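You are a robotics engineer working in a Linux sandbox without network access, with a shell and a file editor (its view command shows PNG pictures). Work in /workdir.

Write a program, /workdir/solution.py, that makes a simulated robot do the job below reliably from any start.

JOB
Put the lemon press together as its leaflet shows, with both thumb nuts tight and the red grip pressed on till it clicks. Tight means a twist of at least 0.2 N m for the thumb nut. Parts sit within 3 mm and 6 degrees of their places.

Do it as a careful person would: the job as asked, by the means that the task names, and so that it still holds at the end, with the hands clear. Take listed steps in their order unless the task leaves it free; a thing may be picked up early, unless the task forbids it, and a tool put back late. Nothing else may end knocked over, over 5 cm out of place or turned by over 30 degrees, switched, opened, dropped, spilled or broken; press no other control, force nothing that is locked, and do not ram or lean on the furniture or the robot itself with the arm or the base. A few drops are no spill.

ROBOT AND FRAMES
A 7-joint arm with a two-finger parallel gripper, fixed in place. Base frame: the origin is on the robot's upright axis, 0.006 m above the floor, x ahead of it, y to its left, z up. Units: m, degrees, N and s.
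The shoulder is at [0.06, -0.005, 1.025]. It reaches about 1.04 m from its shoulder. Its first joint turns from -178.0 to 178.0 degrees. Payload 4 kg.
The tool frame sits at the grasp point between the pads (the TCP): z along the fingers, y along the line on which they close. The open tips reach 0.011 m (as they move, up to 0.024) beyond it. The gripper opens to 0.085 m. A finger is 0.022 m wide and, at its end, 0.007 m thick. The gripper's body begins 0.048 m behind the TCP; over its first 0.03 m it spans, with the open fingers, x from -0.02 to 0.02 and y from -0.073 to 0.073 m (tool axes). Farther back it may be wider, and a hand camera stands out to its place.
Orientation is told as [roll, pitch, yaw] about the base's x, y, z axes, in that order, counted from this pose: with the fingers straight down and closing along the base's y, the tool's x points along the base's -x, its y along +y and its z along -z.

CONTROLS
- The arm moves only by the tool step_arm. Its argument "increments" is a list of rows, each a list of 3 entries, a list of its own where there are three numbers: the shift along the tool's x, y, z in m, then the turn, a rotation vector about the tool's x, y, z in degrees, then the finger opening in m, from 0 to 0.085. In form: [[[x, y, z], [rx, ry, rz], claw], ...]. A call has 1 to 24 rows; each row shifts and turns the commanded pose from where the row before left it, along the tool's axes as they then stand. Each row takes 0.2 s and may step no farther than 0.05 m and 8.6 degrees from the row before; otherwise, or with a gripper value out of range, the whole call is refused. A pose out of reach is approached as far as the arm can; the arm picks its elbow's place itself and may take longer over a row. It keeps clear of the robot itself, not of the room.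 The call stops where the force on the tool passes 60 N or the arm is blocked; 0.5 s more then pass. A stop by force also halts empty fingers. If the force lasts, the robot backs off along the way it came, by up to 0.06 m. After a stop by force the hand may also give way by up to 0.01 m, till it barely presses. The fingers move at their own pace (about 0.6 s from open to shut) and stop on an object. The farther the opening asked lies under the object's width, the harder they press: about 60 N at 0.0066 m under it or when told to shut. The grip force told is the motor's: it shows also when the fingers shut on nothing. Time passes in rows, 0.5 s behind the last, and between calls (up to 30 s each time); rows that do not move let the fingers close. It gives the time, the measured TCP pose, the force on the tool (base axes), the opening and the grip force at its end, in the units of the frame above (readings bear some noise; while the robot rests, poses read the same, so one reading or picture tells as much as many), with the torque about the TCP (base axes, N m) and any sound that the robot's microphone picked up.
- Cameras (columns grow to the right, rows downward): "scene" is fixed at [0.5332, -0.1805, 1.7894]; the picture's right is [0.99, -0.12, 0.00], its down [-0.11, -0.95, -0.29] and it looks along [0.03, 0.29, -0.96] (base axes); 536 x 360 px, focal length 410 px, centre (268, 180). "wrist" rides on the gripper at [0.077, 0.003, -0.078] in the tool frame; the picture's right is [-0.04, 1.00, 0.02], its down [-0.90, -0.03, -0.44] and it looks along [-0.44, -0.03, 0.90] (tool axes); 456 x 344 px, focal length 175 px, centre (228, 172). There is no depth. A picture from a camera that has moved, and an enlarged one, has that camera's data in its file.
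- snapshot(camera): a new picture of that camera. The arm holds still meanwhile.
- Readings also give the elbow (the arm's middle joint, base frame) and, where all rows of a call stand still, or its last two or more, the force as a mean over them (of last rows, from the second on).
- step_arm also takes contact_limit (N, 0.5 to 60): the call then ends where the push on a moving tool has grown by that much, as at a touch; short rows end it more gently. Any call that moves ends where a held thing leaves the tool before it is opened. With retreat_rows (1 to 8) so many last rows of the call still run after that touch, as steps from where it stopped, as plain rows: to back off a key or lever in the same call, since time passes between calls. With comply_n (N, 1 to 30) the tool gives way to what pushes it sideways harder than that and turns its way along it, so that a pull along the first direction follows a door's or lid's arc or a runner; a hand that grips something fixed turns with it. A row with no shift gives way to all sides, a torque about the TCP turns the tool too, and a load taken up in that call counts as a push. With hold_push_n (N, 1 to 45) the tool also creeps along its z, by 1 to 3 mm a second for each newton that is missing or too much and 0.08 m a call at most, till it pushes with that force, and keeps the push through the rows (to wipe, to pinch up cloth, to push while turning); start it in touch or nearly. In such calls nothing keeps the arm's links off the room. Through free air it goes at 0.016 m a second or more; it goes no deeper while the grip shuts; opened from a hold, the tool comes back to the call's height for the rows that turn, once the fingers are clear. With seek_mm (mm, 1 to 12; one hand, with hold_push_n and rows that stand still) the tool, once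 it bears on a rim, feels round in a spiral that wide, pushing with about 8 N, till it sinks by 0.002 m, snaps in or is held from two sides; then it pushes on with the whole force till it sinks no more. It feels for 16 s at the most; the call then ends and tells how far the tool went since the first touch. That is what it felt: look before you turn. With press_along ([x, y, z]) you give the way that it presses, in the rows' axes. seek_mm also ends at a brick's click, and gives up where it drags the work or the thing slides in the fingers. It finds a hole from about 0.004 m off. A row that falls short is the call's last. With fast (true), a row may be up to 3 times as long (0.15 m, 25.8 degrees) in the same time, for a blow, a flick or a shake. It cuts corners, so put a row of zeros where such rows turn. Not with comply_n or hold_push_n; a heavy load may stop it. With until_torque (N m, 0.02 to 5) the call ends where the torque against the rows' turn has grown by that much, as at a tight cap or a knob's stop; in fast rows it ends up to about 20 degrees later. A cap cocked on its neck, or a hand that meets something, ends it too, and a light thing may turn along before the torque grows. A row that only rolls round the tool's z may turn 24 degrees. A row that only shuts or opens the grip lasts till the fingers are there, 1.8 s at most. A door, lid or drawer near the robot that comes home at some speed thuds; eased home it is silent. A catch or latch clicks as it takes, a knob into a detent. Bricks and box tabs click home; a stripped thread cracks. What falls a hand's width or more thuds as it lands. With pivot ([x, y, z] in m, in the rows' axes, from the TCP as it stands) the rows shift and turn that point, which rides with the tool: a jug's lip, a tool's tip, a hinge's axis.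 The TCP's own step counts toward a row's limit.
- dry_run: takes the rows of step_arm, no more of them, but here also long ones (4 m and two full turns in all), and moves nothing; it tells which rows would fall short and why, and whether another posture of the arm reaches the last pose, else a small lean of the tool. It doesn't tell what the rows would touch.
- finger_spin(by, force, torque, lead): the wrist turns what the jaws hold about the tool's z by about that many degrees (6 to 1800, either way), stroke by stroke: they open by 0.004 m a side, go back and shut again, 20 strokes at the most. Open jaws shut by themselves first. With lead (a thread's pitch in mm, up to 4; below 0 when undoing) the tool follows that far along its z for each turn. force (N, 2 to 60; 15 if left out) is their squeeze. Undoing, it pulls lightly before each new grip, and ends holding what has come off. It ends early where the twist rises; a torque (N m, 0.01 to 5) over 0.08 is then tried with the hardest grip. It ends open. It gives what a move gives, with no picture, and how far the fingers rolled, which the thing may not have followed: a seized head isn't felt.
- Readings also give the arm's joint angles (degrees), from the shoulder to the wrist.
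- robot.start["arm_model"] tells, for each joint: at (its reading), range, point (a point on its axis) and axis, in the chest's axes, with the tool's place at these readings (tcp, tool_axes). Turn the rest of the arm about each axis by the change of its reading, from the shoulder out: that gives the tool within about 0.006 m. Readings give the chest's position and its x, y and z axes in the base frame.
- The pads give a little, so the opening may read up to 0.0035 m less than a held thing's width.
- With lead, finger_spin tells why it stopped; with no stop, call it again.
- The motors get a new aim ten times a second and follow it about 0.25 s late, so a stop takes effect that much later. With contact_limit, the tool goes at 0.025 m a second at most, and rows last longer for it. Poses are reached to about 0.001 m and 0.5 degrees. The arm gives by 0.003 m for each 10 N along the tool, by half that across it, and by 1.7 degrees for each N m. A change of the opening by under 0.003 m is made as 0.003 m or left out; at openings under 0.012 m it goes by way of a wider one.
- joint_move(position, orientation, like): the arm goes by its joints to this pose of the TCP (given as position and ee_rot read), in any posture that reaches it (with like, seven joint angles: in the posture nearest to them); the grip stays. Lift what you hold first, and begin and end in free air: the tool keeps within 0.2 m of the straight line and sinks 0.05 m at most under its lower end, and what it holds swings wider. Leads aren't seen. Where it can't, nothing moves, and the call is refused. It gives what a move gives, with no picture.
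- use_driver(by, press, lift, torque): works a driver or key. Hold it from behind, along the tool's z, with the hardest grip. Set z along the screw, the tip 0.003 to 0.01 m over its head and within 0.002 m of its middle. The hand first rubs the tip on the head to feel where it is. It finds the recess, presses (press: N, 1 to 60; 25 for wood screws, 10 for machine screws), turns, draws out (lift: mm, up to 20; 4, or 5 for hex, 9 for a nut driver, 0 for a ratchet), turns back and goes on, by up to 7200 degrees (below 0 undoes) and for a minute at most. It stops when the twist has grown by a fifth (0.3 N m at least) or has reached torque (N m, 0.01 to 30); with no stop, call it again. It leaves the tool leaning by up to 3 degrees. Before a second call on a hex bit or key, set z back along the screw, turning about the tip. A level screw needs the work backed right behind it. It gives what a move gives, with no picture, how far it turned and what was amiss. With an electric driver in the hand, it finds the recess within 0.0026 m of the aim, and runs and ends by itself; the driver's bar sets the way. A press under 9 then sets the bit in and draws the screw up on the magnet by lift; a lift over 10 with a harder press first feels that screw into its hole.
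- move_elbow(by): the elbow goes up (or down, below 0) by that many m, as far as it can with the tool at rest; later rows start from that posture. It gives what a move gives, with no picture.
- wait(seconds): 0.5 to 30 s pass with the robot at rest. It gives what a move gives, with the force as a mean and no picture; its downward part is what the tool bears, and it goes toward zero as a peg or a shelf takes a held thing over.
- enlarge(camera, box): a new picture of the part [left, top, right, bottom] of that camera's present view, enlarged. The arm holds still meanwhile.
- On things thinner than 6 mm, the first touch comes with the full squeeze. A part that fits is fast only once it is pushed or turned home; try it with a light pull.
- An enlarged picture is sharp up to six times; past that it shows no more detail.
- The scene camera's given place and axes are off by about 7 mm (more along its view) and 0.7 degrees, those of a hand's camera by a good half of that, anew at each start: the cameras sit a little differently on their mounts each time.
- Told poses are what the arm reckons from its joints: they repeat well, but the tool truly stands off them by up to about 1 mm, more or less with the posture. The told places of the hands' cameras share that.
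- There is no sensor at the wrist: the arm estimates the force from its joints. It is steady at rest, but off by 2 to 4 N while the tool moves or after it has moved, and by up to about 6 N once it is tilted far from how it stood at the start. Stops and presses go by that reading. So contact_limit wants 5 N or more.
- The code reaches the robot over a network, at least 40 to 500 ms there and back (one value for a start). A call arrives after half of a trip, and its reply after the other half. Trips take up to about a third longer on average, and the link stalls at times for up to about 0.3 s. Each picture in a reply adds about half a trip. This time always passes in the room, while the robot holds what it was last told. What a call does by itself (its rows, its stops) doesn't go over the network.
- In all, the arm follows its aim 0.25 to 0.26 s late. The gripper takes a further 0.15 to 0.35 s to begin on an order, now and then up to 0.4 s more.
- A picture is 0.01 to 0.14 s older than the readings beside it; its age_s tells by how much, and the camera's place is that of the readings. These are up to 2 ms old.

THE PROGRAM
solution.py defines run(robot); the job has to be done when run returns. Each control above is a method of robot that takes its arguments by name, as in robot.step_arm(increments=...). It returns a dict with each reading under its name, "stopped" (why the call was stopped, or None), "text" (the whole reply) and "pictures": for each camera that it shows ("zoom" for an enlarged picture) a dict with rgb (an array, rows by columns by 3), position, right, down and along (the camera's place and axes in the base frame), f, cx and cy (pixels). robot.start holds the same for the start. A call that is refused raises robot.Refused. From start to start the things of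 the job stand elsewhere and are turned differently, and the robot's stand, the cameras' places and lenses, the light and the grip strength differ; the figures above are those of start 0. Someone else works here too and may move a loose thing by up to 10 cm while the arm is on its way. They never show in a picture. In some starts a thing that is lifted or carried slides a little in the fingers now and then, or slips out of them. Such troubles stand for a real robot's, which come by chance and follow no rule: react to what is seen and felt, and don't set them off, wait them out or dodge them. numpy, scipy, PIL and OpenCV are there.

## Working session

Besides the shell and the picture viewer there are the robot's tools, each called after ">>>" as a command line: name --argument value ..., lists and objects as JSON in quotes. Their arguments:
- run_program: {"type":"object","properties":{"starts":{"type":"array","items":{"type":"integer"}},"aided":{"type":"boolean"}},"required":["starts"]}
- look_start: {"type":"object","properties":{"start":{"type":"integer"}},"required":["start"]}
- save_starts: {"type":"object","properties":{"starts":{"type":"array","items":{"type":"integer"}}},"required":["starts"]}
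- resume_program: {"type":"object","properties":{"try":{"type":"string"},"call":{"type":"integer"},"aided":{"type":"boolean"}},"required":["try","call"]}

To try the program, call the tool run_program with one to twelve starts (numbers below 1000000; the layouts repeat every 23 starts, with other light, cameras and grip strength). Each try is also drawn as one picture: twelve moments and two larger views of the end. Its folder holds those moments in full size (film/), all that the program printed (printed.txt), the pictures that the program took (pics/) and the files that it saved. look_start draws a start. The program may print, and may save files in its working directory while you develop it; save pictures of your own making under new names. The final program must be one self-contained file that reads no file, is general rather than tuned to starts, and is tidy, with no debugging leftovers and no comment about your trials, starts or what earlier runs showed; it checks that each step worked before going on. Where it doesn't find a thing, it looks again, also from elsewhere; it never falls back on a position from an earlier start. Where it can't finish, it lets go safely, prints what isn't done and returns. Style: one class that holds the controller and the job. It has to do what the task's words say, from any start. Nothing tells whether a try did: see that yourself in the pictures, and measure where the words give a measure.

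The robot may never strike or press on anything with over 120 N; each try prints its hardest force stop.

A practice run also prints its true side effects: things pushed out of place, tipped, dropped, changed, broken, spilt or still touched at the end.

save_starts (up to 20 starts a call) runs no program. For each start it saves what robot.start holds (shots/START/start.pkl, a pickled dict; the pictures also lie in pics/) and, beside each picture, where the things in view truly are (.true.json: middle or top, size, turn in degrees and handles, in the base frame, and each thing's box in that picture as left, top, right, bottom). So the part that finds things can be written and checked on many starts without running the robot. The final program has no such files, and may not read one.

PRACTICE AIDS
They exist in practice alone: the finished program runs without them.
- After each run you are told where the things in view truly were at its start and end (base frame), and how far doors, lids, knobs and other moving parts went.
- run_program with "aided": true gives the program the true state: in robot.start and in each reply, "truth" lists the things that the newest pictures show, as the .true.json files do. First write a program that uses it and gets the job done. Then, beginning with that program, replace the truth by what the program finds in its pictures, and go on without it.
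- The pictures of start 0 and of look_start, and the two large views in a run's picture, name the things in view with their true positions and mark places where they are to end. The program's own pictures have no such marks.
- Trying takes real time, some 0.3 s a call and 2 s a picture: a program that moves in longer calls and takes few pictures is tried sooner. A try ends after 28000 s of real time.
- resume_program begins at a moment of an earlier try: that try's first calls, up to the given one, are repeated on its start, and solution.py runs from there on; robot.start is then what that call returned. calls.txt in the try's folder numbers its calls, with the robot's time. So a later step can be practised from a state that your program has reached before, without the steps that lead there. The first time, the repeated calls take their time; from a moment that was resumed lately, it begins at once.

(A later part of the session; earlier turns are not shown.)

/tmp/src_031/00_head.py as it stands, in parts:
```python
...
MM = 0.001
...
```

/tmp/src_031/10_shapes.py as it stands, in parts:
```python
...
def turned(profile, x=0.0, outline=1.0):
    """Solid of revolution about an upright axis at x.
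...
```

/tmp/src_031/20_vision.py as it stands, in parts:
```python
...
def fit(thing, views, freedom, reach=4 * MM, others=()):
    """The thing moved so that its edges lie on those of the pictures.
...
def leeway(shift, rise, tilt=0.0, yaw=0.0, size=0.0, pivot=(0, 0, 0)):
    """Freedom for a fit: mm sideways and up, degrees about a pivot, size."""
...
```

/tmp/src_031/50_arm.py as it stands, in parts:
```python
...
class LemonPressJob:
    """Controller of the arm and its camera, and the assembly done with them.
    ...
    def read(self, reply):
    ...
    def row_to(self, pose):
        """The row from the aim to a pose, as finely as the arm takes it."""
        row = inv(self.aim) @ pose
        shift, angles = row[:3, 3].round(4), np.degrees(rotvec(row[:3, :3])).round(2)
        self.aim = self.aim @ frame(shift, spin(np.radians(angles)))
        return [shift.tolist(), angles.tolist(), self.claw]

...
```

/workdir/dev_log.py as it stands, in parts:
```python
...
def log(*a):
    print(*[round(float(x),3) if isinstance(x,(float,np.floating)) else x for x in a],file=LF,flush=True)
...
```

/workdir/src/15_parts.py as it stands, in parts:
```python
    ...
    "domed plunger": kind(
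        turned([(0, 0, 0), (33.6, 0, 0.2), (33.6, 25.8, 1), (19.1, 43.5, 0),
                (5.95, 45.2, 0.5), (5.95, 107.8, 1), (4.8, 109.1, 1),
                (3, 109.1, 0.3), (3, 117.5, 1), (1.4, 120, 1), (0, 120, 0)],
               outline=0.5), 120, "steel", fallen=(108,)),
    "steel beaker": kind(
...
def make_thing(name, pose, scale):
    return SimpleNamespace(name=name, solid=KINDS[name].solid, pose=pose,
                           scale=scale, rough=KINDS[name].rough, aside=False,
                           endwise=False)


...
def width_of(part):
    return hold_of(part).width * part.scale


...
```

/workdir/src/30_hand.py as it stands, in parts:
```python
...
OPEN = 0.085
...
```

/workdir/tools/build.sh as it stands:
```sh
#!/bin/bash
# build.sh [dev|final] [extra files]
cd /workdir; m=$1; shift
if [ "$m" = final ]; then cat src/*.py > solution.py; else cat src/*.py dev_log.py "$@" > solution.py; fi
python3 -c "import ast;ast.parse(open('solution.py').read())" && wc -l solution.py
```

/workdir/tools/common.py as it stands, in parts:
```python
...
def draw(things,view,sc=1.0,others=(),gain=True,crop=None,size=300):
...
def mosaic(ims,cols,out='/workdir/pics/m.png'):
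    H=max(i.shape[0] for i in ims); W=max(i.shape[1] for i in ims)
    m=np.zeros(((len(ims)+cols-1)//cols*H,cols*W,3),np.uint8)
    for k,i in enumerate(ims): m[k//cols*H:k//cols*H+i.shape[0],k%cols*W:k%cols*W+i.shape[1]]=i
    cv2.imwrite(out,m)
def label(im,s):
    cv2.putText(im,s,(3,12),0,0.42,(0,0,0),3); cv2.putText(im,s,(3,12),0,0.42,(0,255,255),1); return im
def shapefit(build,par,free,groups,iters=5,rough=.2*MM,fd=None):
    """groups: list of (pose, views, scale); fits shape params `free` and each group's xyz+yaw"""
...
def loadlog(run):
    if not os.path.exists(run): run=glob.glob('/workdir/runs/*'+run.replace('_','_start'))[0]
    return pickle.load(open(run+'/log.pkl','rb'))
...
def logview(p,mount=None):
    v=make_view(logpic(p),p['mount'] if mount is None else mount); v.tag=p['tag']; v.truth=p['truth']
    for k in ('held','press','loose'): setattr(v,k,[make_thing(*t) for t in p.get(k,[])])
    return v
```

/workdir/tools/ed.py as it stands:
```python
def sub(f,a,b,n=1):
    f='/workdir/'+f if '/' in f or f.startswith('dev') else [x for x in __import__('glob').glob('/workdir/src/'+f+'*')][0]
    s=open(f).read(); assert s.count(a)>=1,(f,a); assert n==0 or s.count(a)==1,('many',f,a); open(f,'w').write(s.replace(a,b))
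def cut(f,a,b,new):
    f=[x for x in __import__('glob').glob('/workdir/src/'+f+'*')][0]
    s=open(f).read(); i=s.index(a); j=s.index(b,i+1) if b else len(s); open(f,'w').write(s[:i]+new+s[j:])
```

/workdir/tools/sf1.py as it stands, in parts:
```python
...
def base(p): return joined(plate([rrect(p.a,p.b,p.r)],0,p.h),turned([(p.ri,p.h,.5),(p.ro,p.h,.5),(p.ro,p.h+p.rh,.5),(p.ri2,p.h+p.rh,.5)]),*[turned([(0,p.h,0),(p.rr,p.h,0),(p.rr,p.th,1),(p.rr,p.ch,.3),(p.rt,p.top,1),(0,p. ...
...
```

```bash
cd /workdir && grep -v 'travel<look\|sight_seat\|check_seat' runs/033_start92/log.txt | cut -c1-175 | head -60
```

```text
===== domed plunger cpu 0
  finds domed plunger p5 least 0.15 cpu 1
  finds domed plunger p11 least 0.4 cpu 3
  finds domed plunger p11 least 0.3 cpu 11 lean 108 merit 0.40 vs truth [-0.2  1.7  0.9] tilt 108
  plan domed plunger cost 96.303 pitch 0 open 0.059 aside True ENDWISE lean 108.28 r 0.922
#330 t431 travel<inspect n23 [972.6  67.1 850.1] e[-0.3  0.1 -0.4] 0.3 F[ 0  1 -2] o59.5 g0 [ 26  78  37  39  27  28 -57] 
#332 t433 travel<inspect n6 [952.4  -7.2 874.7] e[ 0.4 -1.1 -0.8] 0.2 F[ 0  1 -2] o59.5 g0 [ 24  71  39  54  29  15 -57] 
  plan domed plunger cost 94.795 pitch 0 open 0.059 aside True ENDWISE lean 107.987 r 0.923
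#334 t434 travel<take n5 [963.3  30.2 846.5] e[0.3 0.6 0.3] 0.2 F[ 0 -1 -1] o59.5 g0 [ 26  76  39  47  28  20 -58] 
  sight_loose.fit domed plunger p14 d=[-0.  -0.1 -0. ] r=[0. 0. 0.] lean 108 sup 0.36 weak 0.29 ev 49 vs truth [0.4 1.  0.5] tilt 108
#336 t435 settle<take n1 [963.3  30.1 846.6] e[0.3 0.6 0.5] 0.2 F[ 0  0 -1] o59.5 g0 
#337 t439 descend<take n17 [963.4  29.4 782.2] e[ 0.5 -0.1  0.3] 0.2 F[ 1  0 -1] o59.5 g0 
  sight_loose.fit domed plunger p15 d=[-0.1 -0.3 -0.1] r=[0. 0. 0.] lean 108 sup 0.42 weak 0.25 ev 65 vs truth [0.2 0.7 0.4] tilt 108
#339 t442 set_claw<take n1 [963.2  29.3 782.4] e[ 0.3 -0.2  0.5] 0.2 F[1 0 0] o42.9 g55 
#340 t442 lift<take n2 [962.8  29.3 794.2] e[-0.1 -0.2  0.3] 0.1 F[ 1  0 -3] o42.9 g54 
#341 t444 lift<take n3 [963.   29.2 821.5] e[ 0.1 -0.3 -0.4] 0.2 F[ 1  1 -2] o42.9 g54 
  sight_held.fit domed plunger p16 d=[ 0.  -0.2  0.2] r=[0.  0.  0.1] lean 108 sup 0.39 weak 0.28 ev 58 vs truth [0.3 0.8 0.3] tilt 109
  sight_held.best_fit domed plunger p16 d=[-0.2 -0.3  0.3] r=[0.  0.2 0.2] lean 108 sup 0.41 weak 0.29 ev 58 vs truth [0.3 0.9 0.1] tilt 109
#343 t450 travel<set_aside n24 [421.8 150.5 879.2] e[-0.1 -0.6 -1.4] 0.2 F[ 1  0 -2] o42.9 g55 [ 32  35  18  94 -12  70 -88] 
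#344 t451 travel<set_aside n3 [421.3 150.2 855.5] e[-0.6 -0.9 -1.4] 0.2 F[-1  0 -3] o42.9 g54 [ 32  37  18  96 -13  67 -87] 
#345 t453 descend<set_aside n7 [421.7 150.  825.8] e[ 0.3 -0.3  0.1] 0.1 F[ 0  0 -2] o42.9 g54 
#346 t456 descend<set_aside n22 [421.2 150.2 805.7] e[-0.2 -0.1 22. ] 0.5 F[-1  0 -1] o40.8 g33 {'stopped': "stopped in row 13: the force on the tool changed by as much as was
#347 t457 descend<set_aside n11 [421.1 150.3 806.2] e[-0.3  0.  22.4] 0.3 F[-1  0  0] o40.8 g33 {'stopped': "stopped in row 3: the force on the tool changed by as much as was 
#348 t458 set_claw<release n1 [421.5 150.4 805.6] e[ 0.1  0.1 -0.6] 0.1 F[-1  0  0] o48.0 g0 
#349 t460 draw_off<release n7 [421.7 150.  855.2] e[ 0.4 -0.3 -0.3] 0.1 F[-1  1 -1] o48.0 g0 
  finds domed plunger p22 least 0.15 cpu 13
  finds domed plunger p28 least 0.4 cpu 15
  finds domed plunger p28 least 0.3 cpu 24 lean 108 merit 0.35 vs truth [0.5 1.5 0.2] tilt 108
  plan domed plunger cost 28.0 pitch 120 open 0.028 aside True  lean 107.923 r 0.366
#374 t500 travel<inspect n16 [462.7 199.2 841.7] e[ 0.6 -0.  -0. ] 0.1 F[ 0  0 -1] o28.0 g0 [ 24  28  -5 115  12  26 -24] 
#376 t501 travel<inspect n4 [482.9 122.2 842.2] e[0.1 0.2 0.4] 0.1 F[-1  1  0] o28.0 g0 [ 10  28  -9 117  11  24 -12] 
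  plan domed plunger cost 27.971 pitch 120 open 0.028 aside True  lean 108.673 r 0.366
#378 t503 travel<take n3 [473.6 160.8 841.3] e[ 0.7  0.1 -0.3] 0.2 F[0 0 0] o28.0 g0 [ 16  28  -7 115  11  26 -17] 
  sight_loose.fit domed plunger p31 d=[-0.6 -0.2  0.3] r=[0. 0. 0.] lean 109 sup 0.27 weak 0.12 ev 35 vs truth [0.3 1.4 0.6] tilt 108
#380 t504 settle<take n1 [472.4 160.4 842.4] e[ 0.1 -0.1  0.4] 0.2 F[0 0 0] o28.0 g0 
#381 t508 descend<take n21 [472.4 160.6 761.8] e[ 0.1  0.1 -0. ] 0.2 F[1 0 0] o28.0 g0 
  sight_loose.fit domed plunger p32 d=[ 0.4 -0.1 -0.2] r=[0. 0. 0.] lean 109 sup 0.39 weak 0.18 ev 43 vs truth [0.7 1.2 0.5] tilt 108
#383 t510 set_claw<take n1 [472.3 160.7 761.9] e[0.  0.2 0.1] 0.2 F[2 0 0] o11.5 g37 
#384 t511 lift<take n2 [471.8 160.5 774. ] e[-0.5 -0.   0.1] 0.2 F[ 1  0 -2] o11.5 g37 
#385 t512 lift<take n3 [472.  160.4 802.6] e[-0.3 -0.1  0.8] 0.2 F[ 1  0 -3] o11.5 g37 
  sight_held.fit domed plunger p33 d=[-0.1  0.2 -0. ] r=[ 0. -0.  0.] lean 109 sup 0.16 weak 0.10 ev 12 vs truth [1.2 1.1 0.1] tilt 108
  sight_held.best_fit domed plunger p33 d=[-4.9 -0.5  7.5] r=[-0.3  0.3 -0.1] lean 108 sup 0.18 weak 0.09 ev 14 vs truth [-1.9  0.9 -8. ] tilt 108
!!!!! domed plunger RuntimeError('it sits askew in the fingers')
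#387 t518 travel<set_aside n23 [669.  -53.2 883.8] e[-0.4 -0.1 -0.3] 0.2 F[ 0  0 -1] o11.5 g36 [-41  61 -23 124  40 -68  17] 
#388 t520 descend<set_aside n7 [669.3 -53.6 853.8] e[ 0.1 -0.5 -0.2] 0.1 F[ 0  1 -3] o11.5 g36 
#389 t523 descend<set_aside n22 [669.4 -53.6 837.1] e[ 0.3 -0.4 25.2] 0.1 F[ 1  2 -1] o11.5 g36 {'stopped': "stopped in row 12: the force on the tool changed by as much as was
#390 t524 descend<set_aside n13 [669.4 -53.5 837. ] e[ 0.3 -0.3 25.2] 0.1 F[1 2 0] o11.5 g36 {'stopped': "stopped in row 4: the force on the tool changed by as much as was ask
#391 t525 set_claw<release n1 [669.2 -53.7 837.4] e[ 0.1 -0.5  0.4] 0.1 F[0 1 1] o16.8 g0 
#392 t527 draw_off<release n7 [668.5 -53.  885.7] e[-0.6  0.2  0.1] 0.2 F[0 0 0] o16.8 g0 
#394 t534 rise<unwind n7 [ 550.1 -257.7 1150.6] e[-1.  -0.6  0.6] 0.4 F[-1 -1 -1] o16.8 g0 
#395 t539 unwind<travel n0 [ 598.  -313.7 1149.5] e[ 47.4 -56.3  -0.8] 90.8 F[1 0 0] o16.8 g0 [-19  12  15  93 170 -28  19] 
#396 t549 unwind<travel n0 [ 597.7 -313.5 1149.7] e[-0.3  0.2  0.2] 169.8 F[ 1  0 -1] o16.8 g0 [-31  12  -1  92  -1  28   1] 
#397 t550 roll<unwind n1 [ 597.9 -313.3 1149.7] e[0.2 0.2 0. ] 0.3 F[ 1  1 -1] o16.8 g0 T -0.14 w 0.6 
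  finds domed plunger p39 least 0.15 cpu 26 lean 0 merit 0.26 vs truth [0.3 0.8 1. ] tilt 0
  finds domed plunger p45 least 0.4 cpu 28 lean 0 merit 0.53 vs truth [0.3 0.7 1. ] tilt 0
  plan domed plunger cost 0.35 pitch 0 open 0.028 aside False  lean 0.0 r 0.573
#422 t582 travel<inspect n7 [590.3 -63.2 922.5] e[0.  0.1 0.3] 0.3 F[ 2 -1  0] o27.5 g0 [-19  38 -22  78  15  67  86] 
#424 t584 travel<inspect n4 [670.  -63.3 921.4] e[-0.3 -0.  -0.8] 0.4 F[-1  1  0] o27.5 g0 [-15  49 -21  56  16  77  87] 
  plan domed plunger cost 0.271 pitch 0 open 0.028 aside False  lean 0.0 r 0.573
#426 t586 travel<take n5 [630.5 -64.  899.3] e[ 0.2 -0.3 -0. ] 0.3 F[-1  1  0] o27.5 g0 [-17  45 -21  70  16  68  86] 
```

```bash
cd /workdir && cat > /tmp/t.py <<'EOF'
exec(open('/workdir/tools/common.py').read())
L=loadlog('033_92'); ims=[]
for ref,idx in ((15,(7,10,12,14)),(32,(24,27,29,31))):
    p=[t for t in logview(L[ref]).loose if t.name=='domed plunger'][0]
    for i in idx: ims.append(label(draw([p],logview(L[i]),crop=p,size=380),str(i)))
mosaic(ims,4)
EOF
python3 /tmp/t.py; sed -n '/^def turned/,/^def plate/p' src/10_shapes.py; sed -n '/^def edges_seen/,$p' src/10_shapes.py
```

```text
def turned(profile, x=0.0, outline=1.0):
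    """Solid of revolution about an upright axis at x.

    The profile lists (radius, height, mark) in mm, outward along the foot and
    then up. The mark tells how clearly that rim shows as a line, and outline
    the same for the solid's silhouette.
    """
    profile = np.array(profile, float)
    corners, centre = profile[:, :2] * MM, np.array([x * MM, 0, 0])
    sides = np.roll(corners, -1, 0) - corners
    normals = unit(sides[:, ::-1] * [1, -1])

    def round_axis(radius, spacing, least):
        count = max(least, int(2 * np.pi * radius / spacing))
        angles = np.arange(count) * 2 * np.pi / count
        return np.c_[np.cos(angles), np.sin(angles), np.zeros(count)]

    rims, flanks, skin = [], [], []
    for i, (radius, height) in enumerate(corners):
        if radius > 0:
            out = round_axis(radius, 2.5 * MM, 24)
            faces = [out * n[0] + UP * n[1] for n in normals[[i - 1, i]]]
            rims.append(np.c_[
                centre + out * radius + UP * height, np.cross(UP, out),
                faces[0], faces[1],
                np.tile([profile[i, 2], outline], (len(out), 1))])
        length = np.linalg.norm(sides[i])
        if radius + abs(sides[i, 0]) == 0:
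            continue
        count = int(np.ceil(length / (3 * MM)))
        for share in (np.arange(count) + 0.5) / count:
            r, z = corners[i] + share * sides[i]
            flanks.append([centre[0], 0, z, r, *normals[i], outline])
            out = round_axis(r, 5 * MM, 6)
            skin.append(np.c_[centre + out * r + UP * z,
                              out * normals[i, 0] + UP * normals[i, 1]])

    def hides(points, eye):
        """Which points have a face of the solid between them and the eye."""
        start = (points - centre)[:, None]
        ray = (eye - points)[:, None]
        nr, nz = normals.T
        level = (corners * normals).sum(1) - nz * start[..., 2]
        slope = -nz * ray[..., 2]
        a = nr ** 2 * (ray[..., :2] ** 2).sum(-1) - slope ** 2 + 1e-18
        b = nr ** 2 * (start * ray)[..., :2].sum(-1) - level * slope
        c = nr ** 2 * (start[..., :2] ** 2).sum(-1) - level ** 2
        square = b * b - a * c
        root = np.sqrt(np.maximum(square, 0))
        hidden = np.zeros(len(points), bool)
        for t in ((root - b) / a, (-root - b) / a):
            hit = start + t[..., None] * ray
            dr = np.hypot(hit[..., 0], hit[..., 1]) - corners[:, 0]
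            dz = hit[..., 2] - corners[:, 1]
            along = (dr * sides[:, 0] + dz * sides[:, 1]) / (sides ** 2).sum(1)
            hidden |= ((t > 0) & (t < 1) & (along >= 0) & (along <= 1)
                       & (abs(dr * nr + dz * nz) < 1e-6)).any(1)
        return hidden

    return SimpleNamespace(rims=np.vstack(rims), flanks=np.array(flanks),
                           skin=np.vstack(skin), hides=hides)


def plate(loops, low, high):
def edges_seen(solid, eye):
    """Points, directions and weights of the lines that an eye sees."""
    rims = solid.rims
    sight = eye - rims[:, :3]
    first = (sight * rims[:, 6:9]).sum(1) > 0
    second = (sight * rims[:, 9:12]).sum(1) > 0
    weight = np.where(first != second, rims[:, 12:].max(1), rims[:, 12] * first)
    lines = [np.c_[rims[:, :6], unit(rims[:, 6:9] + rims[:, 9:12]), weight]]
    centre = solid.flanks[:, :3]
    radius, nr, nz, mark = solid.flanks[:, 3:].T[:, :, None]
    sight = eye - centre
    cos = (nr * radius - nz * sight[:, 2:]) / (
        nr * np.linalg.norm(sight[:, :2], axis=1, keepdims=True) + 1e-12)
    for side in (-1, 1):
        angle = (np.arctan2(sight[:, 1:2], sight[:, :1])
                 + side * np.arccos(np.clip(cos, -1, 1)))
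        out = np.c_[np.cos(angle), np.sin(angle), 0 * angle]
        lines.append(np.c_[centre + out * radius, UP * nr - out * nz,
                           out * nr + UP * nz, mark * (abs(cos) < 0.95)])
    lines = np.vstack(lines)
    lines = lines[lines[:, 9] > 0]
    lines = lines[~solid.hides(lines[:, :3] + 0.2 * MM * lines[:, 6:9], eye)]
    return lines[:, :3], lines[:, 3:6], lines[:, 9]
```

View /workdir/pics/m.png

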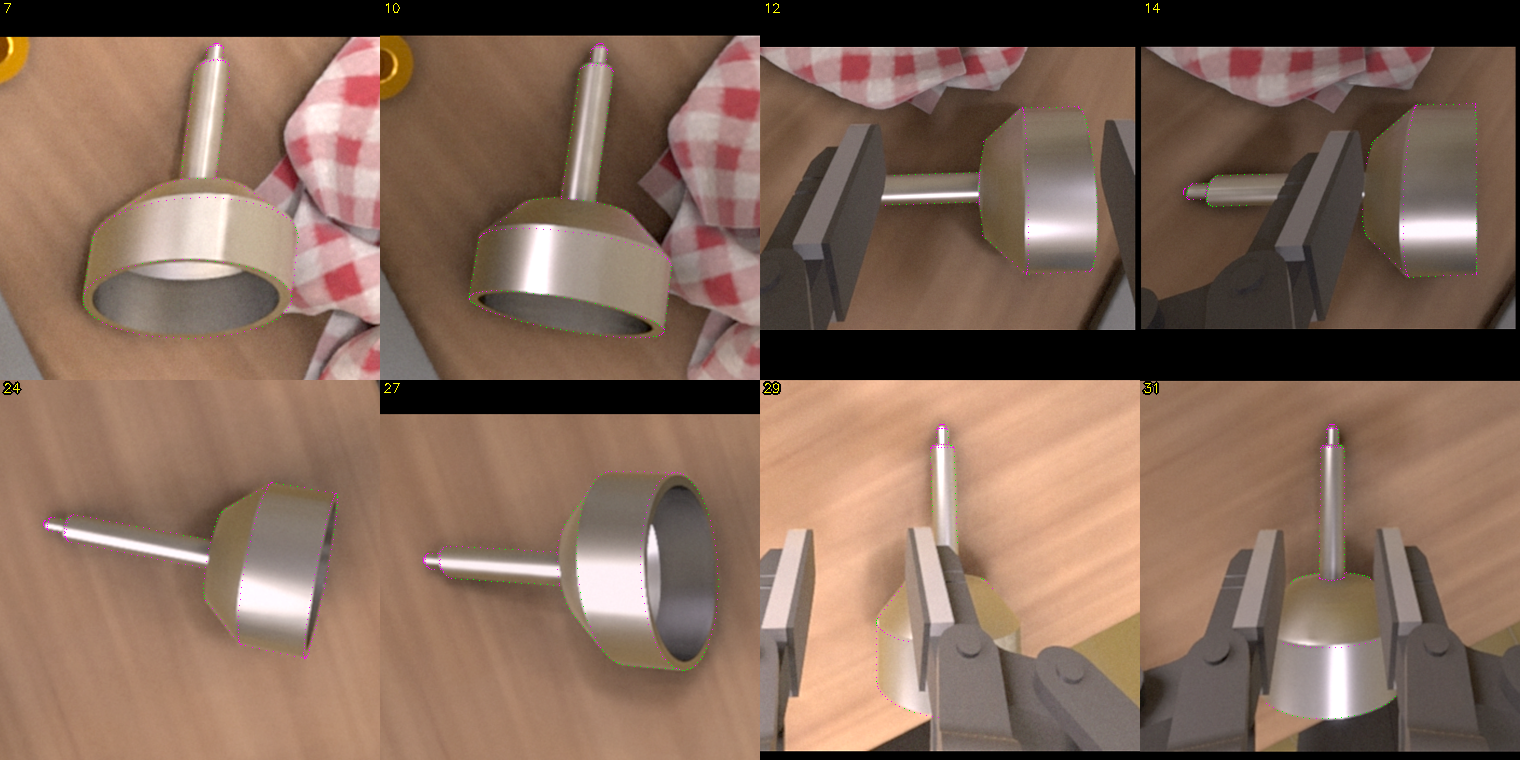

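```bash
cd /workdir && sed -n 40,62p tools/common.py; cat > /tmp/t.py <<'EOF'
exec(open('/workdir/tools/common.py').read())
L=loadlog('033_92'); G=[]
for ref,idx in ((15,(6,7,8,9,10,11,12,13,14)),(32,(23,24,25,26,27,28,29,30,31))):
    p=[t for t in logview(L[ref]).loose if t.name=='domed plunger'][0]
    G.append((p.pose,[logview(L[i]) for i in idx],p.scale))
for run in ('031_92','031_94','031_97','031_99','031_100'):
    L=loadlog(run); idx=[i for i,p in enumerate(L) if p['tag'] in('plunger inspect','plunger sight_loose')][:4]
    p=[t for t in logview(L[idx[-1]]).loose if t.name=='domed plunger'][0]
    G.append((p.pose,[logview(L[i]) for i in idx],p.scale))
del L
B=lambda p: turned([(0,38,0),(p.ri,p.hi,.5),(p.ri,p.z0,1),(p.R,p.z0,.2),(p.R,p.h,1),(p.r2,p.h2,0),(p.rs,45.2,.5),(p.rs,p.h3,1),(4.8,p.h3+1.3,1),(p.rt,p.h3+1.3,.3),(p.rt,p.h4-2.5,1),(1.4,p.h4,1),(0,p.h4,0)],outline=.5)
par=dict(ri=30,hi=26,z0=0,R=33.6,h=25.8,r2=19.1,h2=43.5,rs=5.95,h3=107.8,rt=3,h4=120)
fd=leeway(3,3,2)
print([round(fit(make_thing('domed plunger',g[0],g[2]),g[1],fd).support,2) for g in G])
r=shapefit(B,par,['ri','hi','R','h','r2','h2','rs','h3','rt','h4'],G,fd=fd)
EOF
python3 /tmp/t.py
```

```text
    for it in range(iters):
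        sg=max(rough*1.2,1.2*MM*.55**it); obs=[]
        for gi,(t,g) in enumerate(zip(T,groups)):
            for v in g[1]:
                m=edge_matches(t,v,3*sg,())
                if m is None: continue
                w=m.quality*np.exp(-.5*(m.offset/sg)**2); k=w.argmax(1); i=np.arange(len(k)); ok=w[i,k]>.15
                obs.append((gi,v,(m.pixels+m.normal*(m.offset[i,k]/m.size)[:,None])[ok],m.pixels[ok],m.normal[ok],np.sqrt(w[i,k]*m.weight)[ok],m.size[ok]))
        def state(x):
            q=dict(par); q.update({k:par[k]+d for k,d in zip(free,x)}); S=build(SimpleNamespace(**q)); out=[]
            for gi,t in enumerate(T):
                c=x[len(free)+nf*gi:][:nf]@fd/4
                out.append(SimpleNamespace(solid=S,pose=frame(t.pose[:3,3]+c[:3],spin(c[3:6])@t.pose[:3,:3]),scale=t.scale,rough=rough))
            return q,out
        def res(x):
            q,TT=state(x); r=[(np.array([q[k] for k in free])-p0)*.15,x[len(free):]*.05]
            for gi,v,u,u0,n,w,sz in obs:
                t=TT[gi]; P,A,W=edges_seen(t.solid,to_local(t,v.eye)); pp=project(v,to_world(t,P))[0]; a=unit(project(v,to_world(t,P+A*1e-4))[0]-pp)
                j=cKDTree(pp).query(u0,k=6)[1]; nn=a[j][...,::-1]*[1,-1]; d=((pp[j]-u0[:,None])*nn).sum(2); cs=(nn*n[:,None]).sum(2)
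                b=(abs(d)+.1*np.linalg.norm(pp[j]-u0[:,None],axis=2)+20*(1-abs(cs))).argmin(1); i=np.arange(len(b))
                d=(d*np.sign(cs))[i,b]*sz/MM; d[abs(d)>.25]=0
                r.append(w*(d-((u-u0)*n).sum(1)*sz/MM))
            return np.concatenate(r)
[np.float64(0.38), np.float64(0.29), np.float64(0.59), np.float64(0.64), np.float64(0.54), np.float64(0.7), np.float64(0.68)]
{'ri': 30.23, 'hi': 25.73, 'R': 33.5, 'h': 27.05, 'r2': 20.17, 'h2': 42.93, 'rs': 5.99, 'h3': 108.49, 'rt': 3.0, 'h4': 120.16} rms 0.09 [([0.9825, -0.0024, 0.7742], 0.5), ([0.3951, 0.1399, 0.7723], 0.43), ([0.8576, 0.0095, 0.7453], 0.59), ([0.8364, 0.0107, 0.7488], 0.64), ([0.5789, -0.3376, 0.7429], 0.54), ([0.6471, -0.556, 0.7568], 0.7), ([0.8422, 0.0342, 0.7574], 0.67)]
```

```bash
cd /workdir && cat > /tmp/e.py <<'EOF'
exec(open('/workdir/tools/ed.py').read())
sub('15','''        turned([(0, 0, 0), (33.6, 0, 0.2), (33.6, 25.8, 1), (19.1, 43.5, 0),
                (5.95, 45.2, 0.5), (5.95, 107.8, 1), (4.8, 109.1, 1),
                (3, 109.1, 0.3), (3, 117.5, 1), (1.4, 120, 1), (0, 120, 0)],
               outline=0.5), 120, "steel", fallen=(108,)),''','''        turned([(0, 38, 0), (30.2, 25.7, 0.5), (30.2, 0, 1), (33.5, 0, 0.2),
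                (33.5, 27, 1), (20.2, 43, 0), (6, 45.2, 0.5), (6, 108.5, 1),
                (4.8, 109.8, 1), (3, 109.8, 0.3), (3, 117.6, 1), (1.4, 120, 1),
                (0, 120, 0)], outline=0.5), 120, "steel", fallen=(108,)),''')
EOF
python3 /tmp/e.py; cat > /tmp/t.py <<'EOF'
import glob,re
for f in sorted(glob.glob('/workdir/runs/0[123]*/log.txt')):
    t0=None; last=None
    for l in open(f):
        m=re.match(r'#(\d+) t(\d+) (\S+) n(\d+) \[([^\]]*)\]',l)
        if m:
            p=[float(x) for x in m[5].split()]
            if m[3]=='set_claw<take': t0=int(m[2]); p0=p
            last=(int(m[2]),m[3],p,m[4],re.findall(r'in row (\d+)',l))
        if l.startswith('!!!!!') and 'slipped' in l and t0:
            print(f.split('/')[3],l.split()[2][:8],last[0]-t0,last[1],last[4],'/',last[3],'xy %.0f z %.0f'%(((last[2][0]-p0[0])**2+(last[2][1]-p0[1])**2)**.5,last[2][2]-p0[2]))
EOF
python3 /tmp/t.py
```

```text
013_start0 cone 4 travel<sight_seat ['7'] / 16 xy 93 z 127
015_start24 grip 2 lift<take ['2'] / 2 xy 1 z 12
015_start25 sleeve 28 descend<insert ['20'] / 24 xy 163 z 73
015_start27 bridge 2 lift<take ['3'] / 3 xy 1 z 37
015_start27 bridge 4 travel<sight_seat ['4'] / 21 xy 33 z 99
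015_start27 bush 1 lift<take [] / 2 xy 0 z 12
015_start28 beaker 2 lift<take ['3'] / 3 xy 1 z 40
015_start28 bridge 2 lift<take ['3'] / 3 xy 0 z 40
015_start28 grip 3 lift<take ['3'] / 3 xy 0 z 39
024_start34 sleeve 4 travel<sight_seat ['5'] / 17 xy 34 z 87
024_start46 plunger 6 travel<set_aside ['9'] / 11 xy 236 z 36
024_start47 nut 4 travel<sight_seat ['5'] / 19 xy 114 z 85
029_start74 it 4 travel<drop ['7'] / 18 xy 71 z 73
029_start74 grip 5 travel<set_aside ['10'] / 21 xy 215 z 173
029_start74 cone 4 travel<set_aside ['4'] / 18 xy 32 z 109
029_start80 cone 7 travel<set_aside ['15'] / 22 xy 346 z 191
031_start101 beaker 5 travel<sight_seat ['6'] / 16 xy 161 z 114
031_start101 strainer 5 travel<sight_seat ['7'] / 10 xy 185 z 176
031_start101 grip 5 travel<sight_seat ['13'] / 24 xy 212 z 117
031_start92 plunger 4 travel<sight_seat ['4'] / 19 xy 37 z 89
```

```bash
cd /workdir && cat > dev_slip.py <<'EOF'
_follow=LemonPressJob.follow; DONE=[]; RNG=[]
def follow(self,poses,**how):
    st=getattr(self,'st',None)
    if self.held and sys._getframe(1).f_code.co_name=='travel' and not any(st is d for d in DONE):
        if not RNG: RNG.append(np.random.default_rng(int(self.base.pose[0,3]*1e6)))
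        DONE.append(st)
        if RNG[0].random()<.65:
            k=min(int(RNG[0].integers(1,12)),len(poses)-3); _follow(self,[self.aim]); keep=self.claw
            rows=[self.row_to(p) for p in poses[:k]]; self.claw=min(width_of(self.held)+4*MM,OPEN)
            rows+=[self.row_to(p) for p in poses[k:k+2]]+[self.row_to(self.aim) for _ in range(2)]
            self.read(self.robot.step_arm(increments=rows)); self.claw=keep; log('!!!!! DROP',st.name,k)
            return _follow(self,[self.aim])
    return _follow(self,poses,**how)
LemonPressJob.follow=follow
LemonPressJob.screw_down=lambda *a:None
EOF
tools/build.sh dev dev_slip.py
```

```text
2336 solution.py
```

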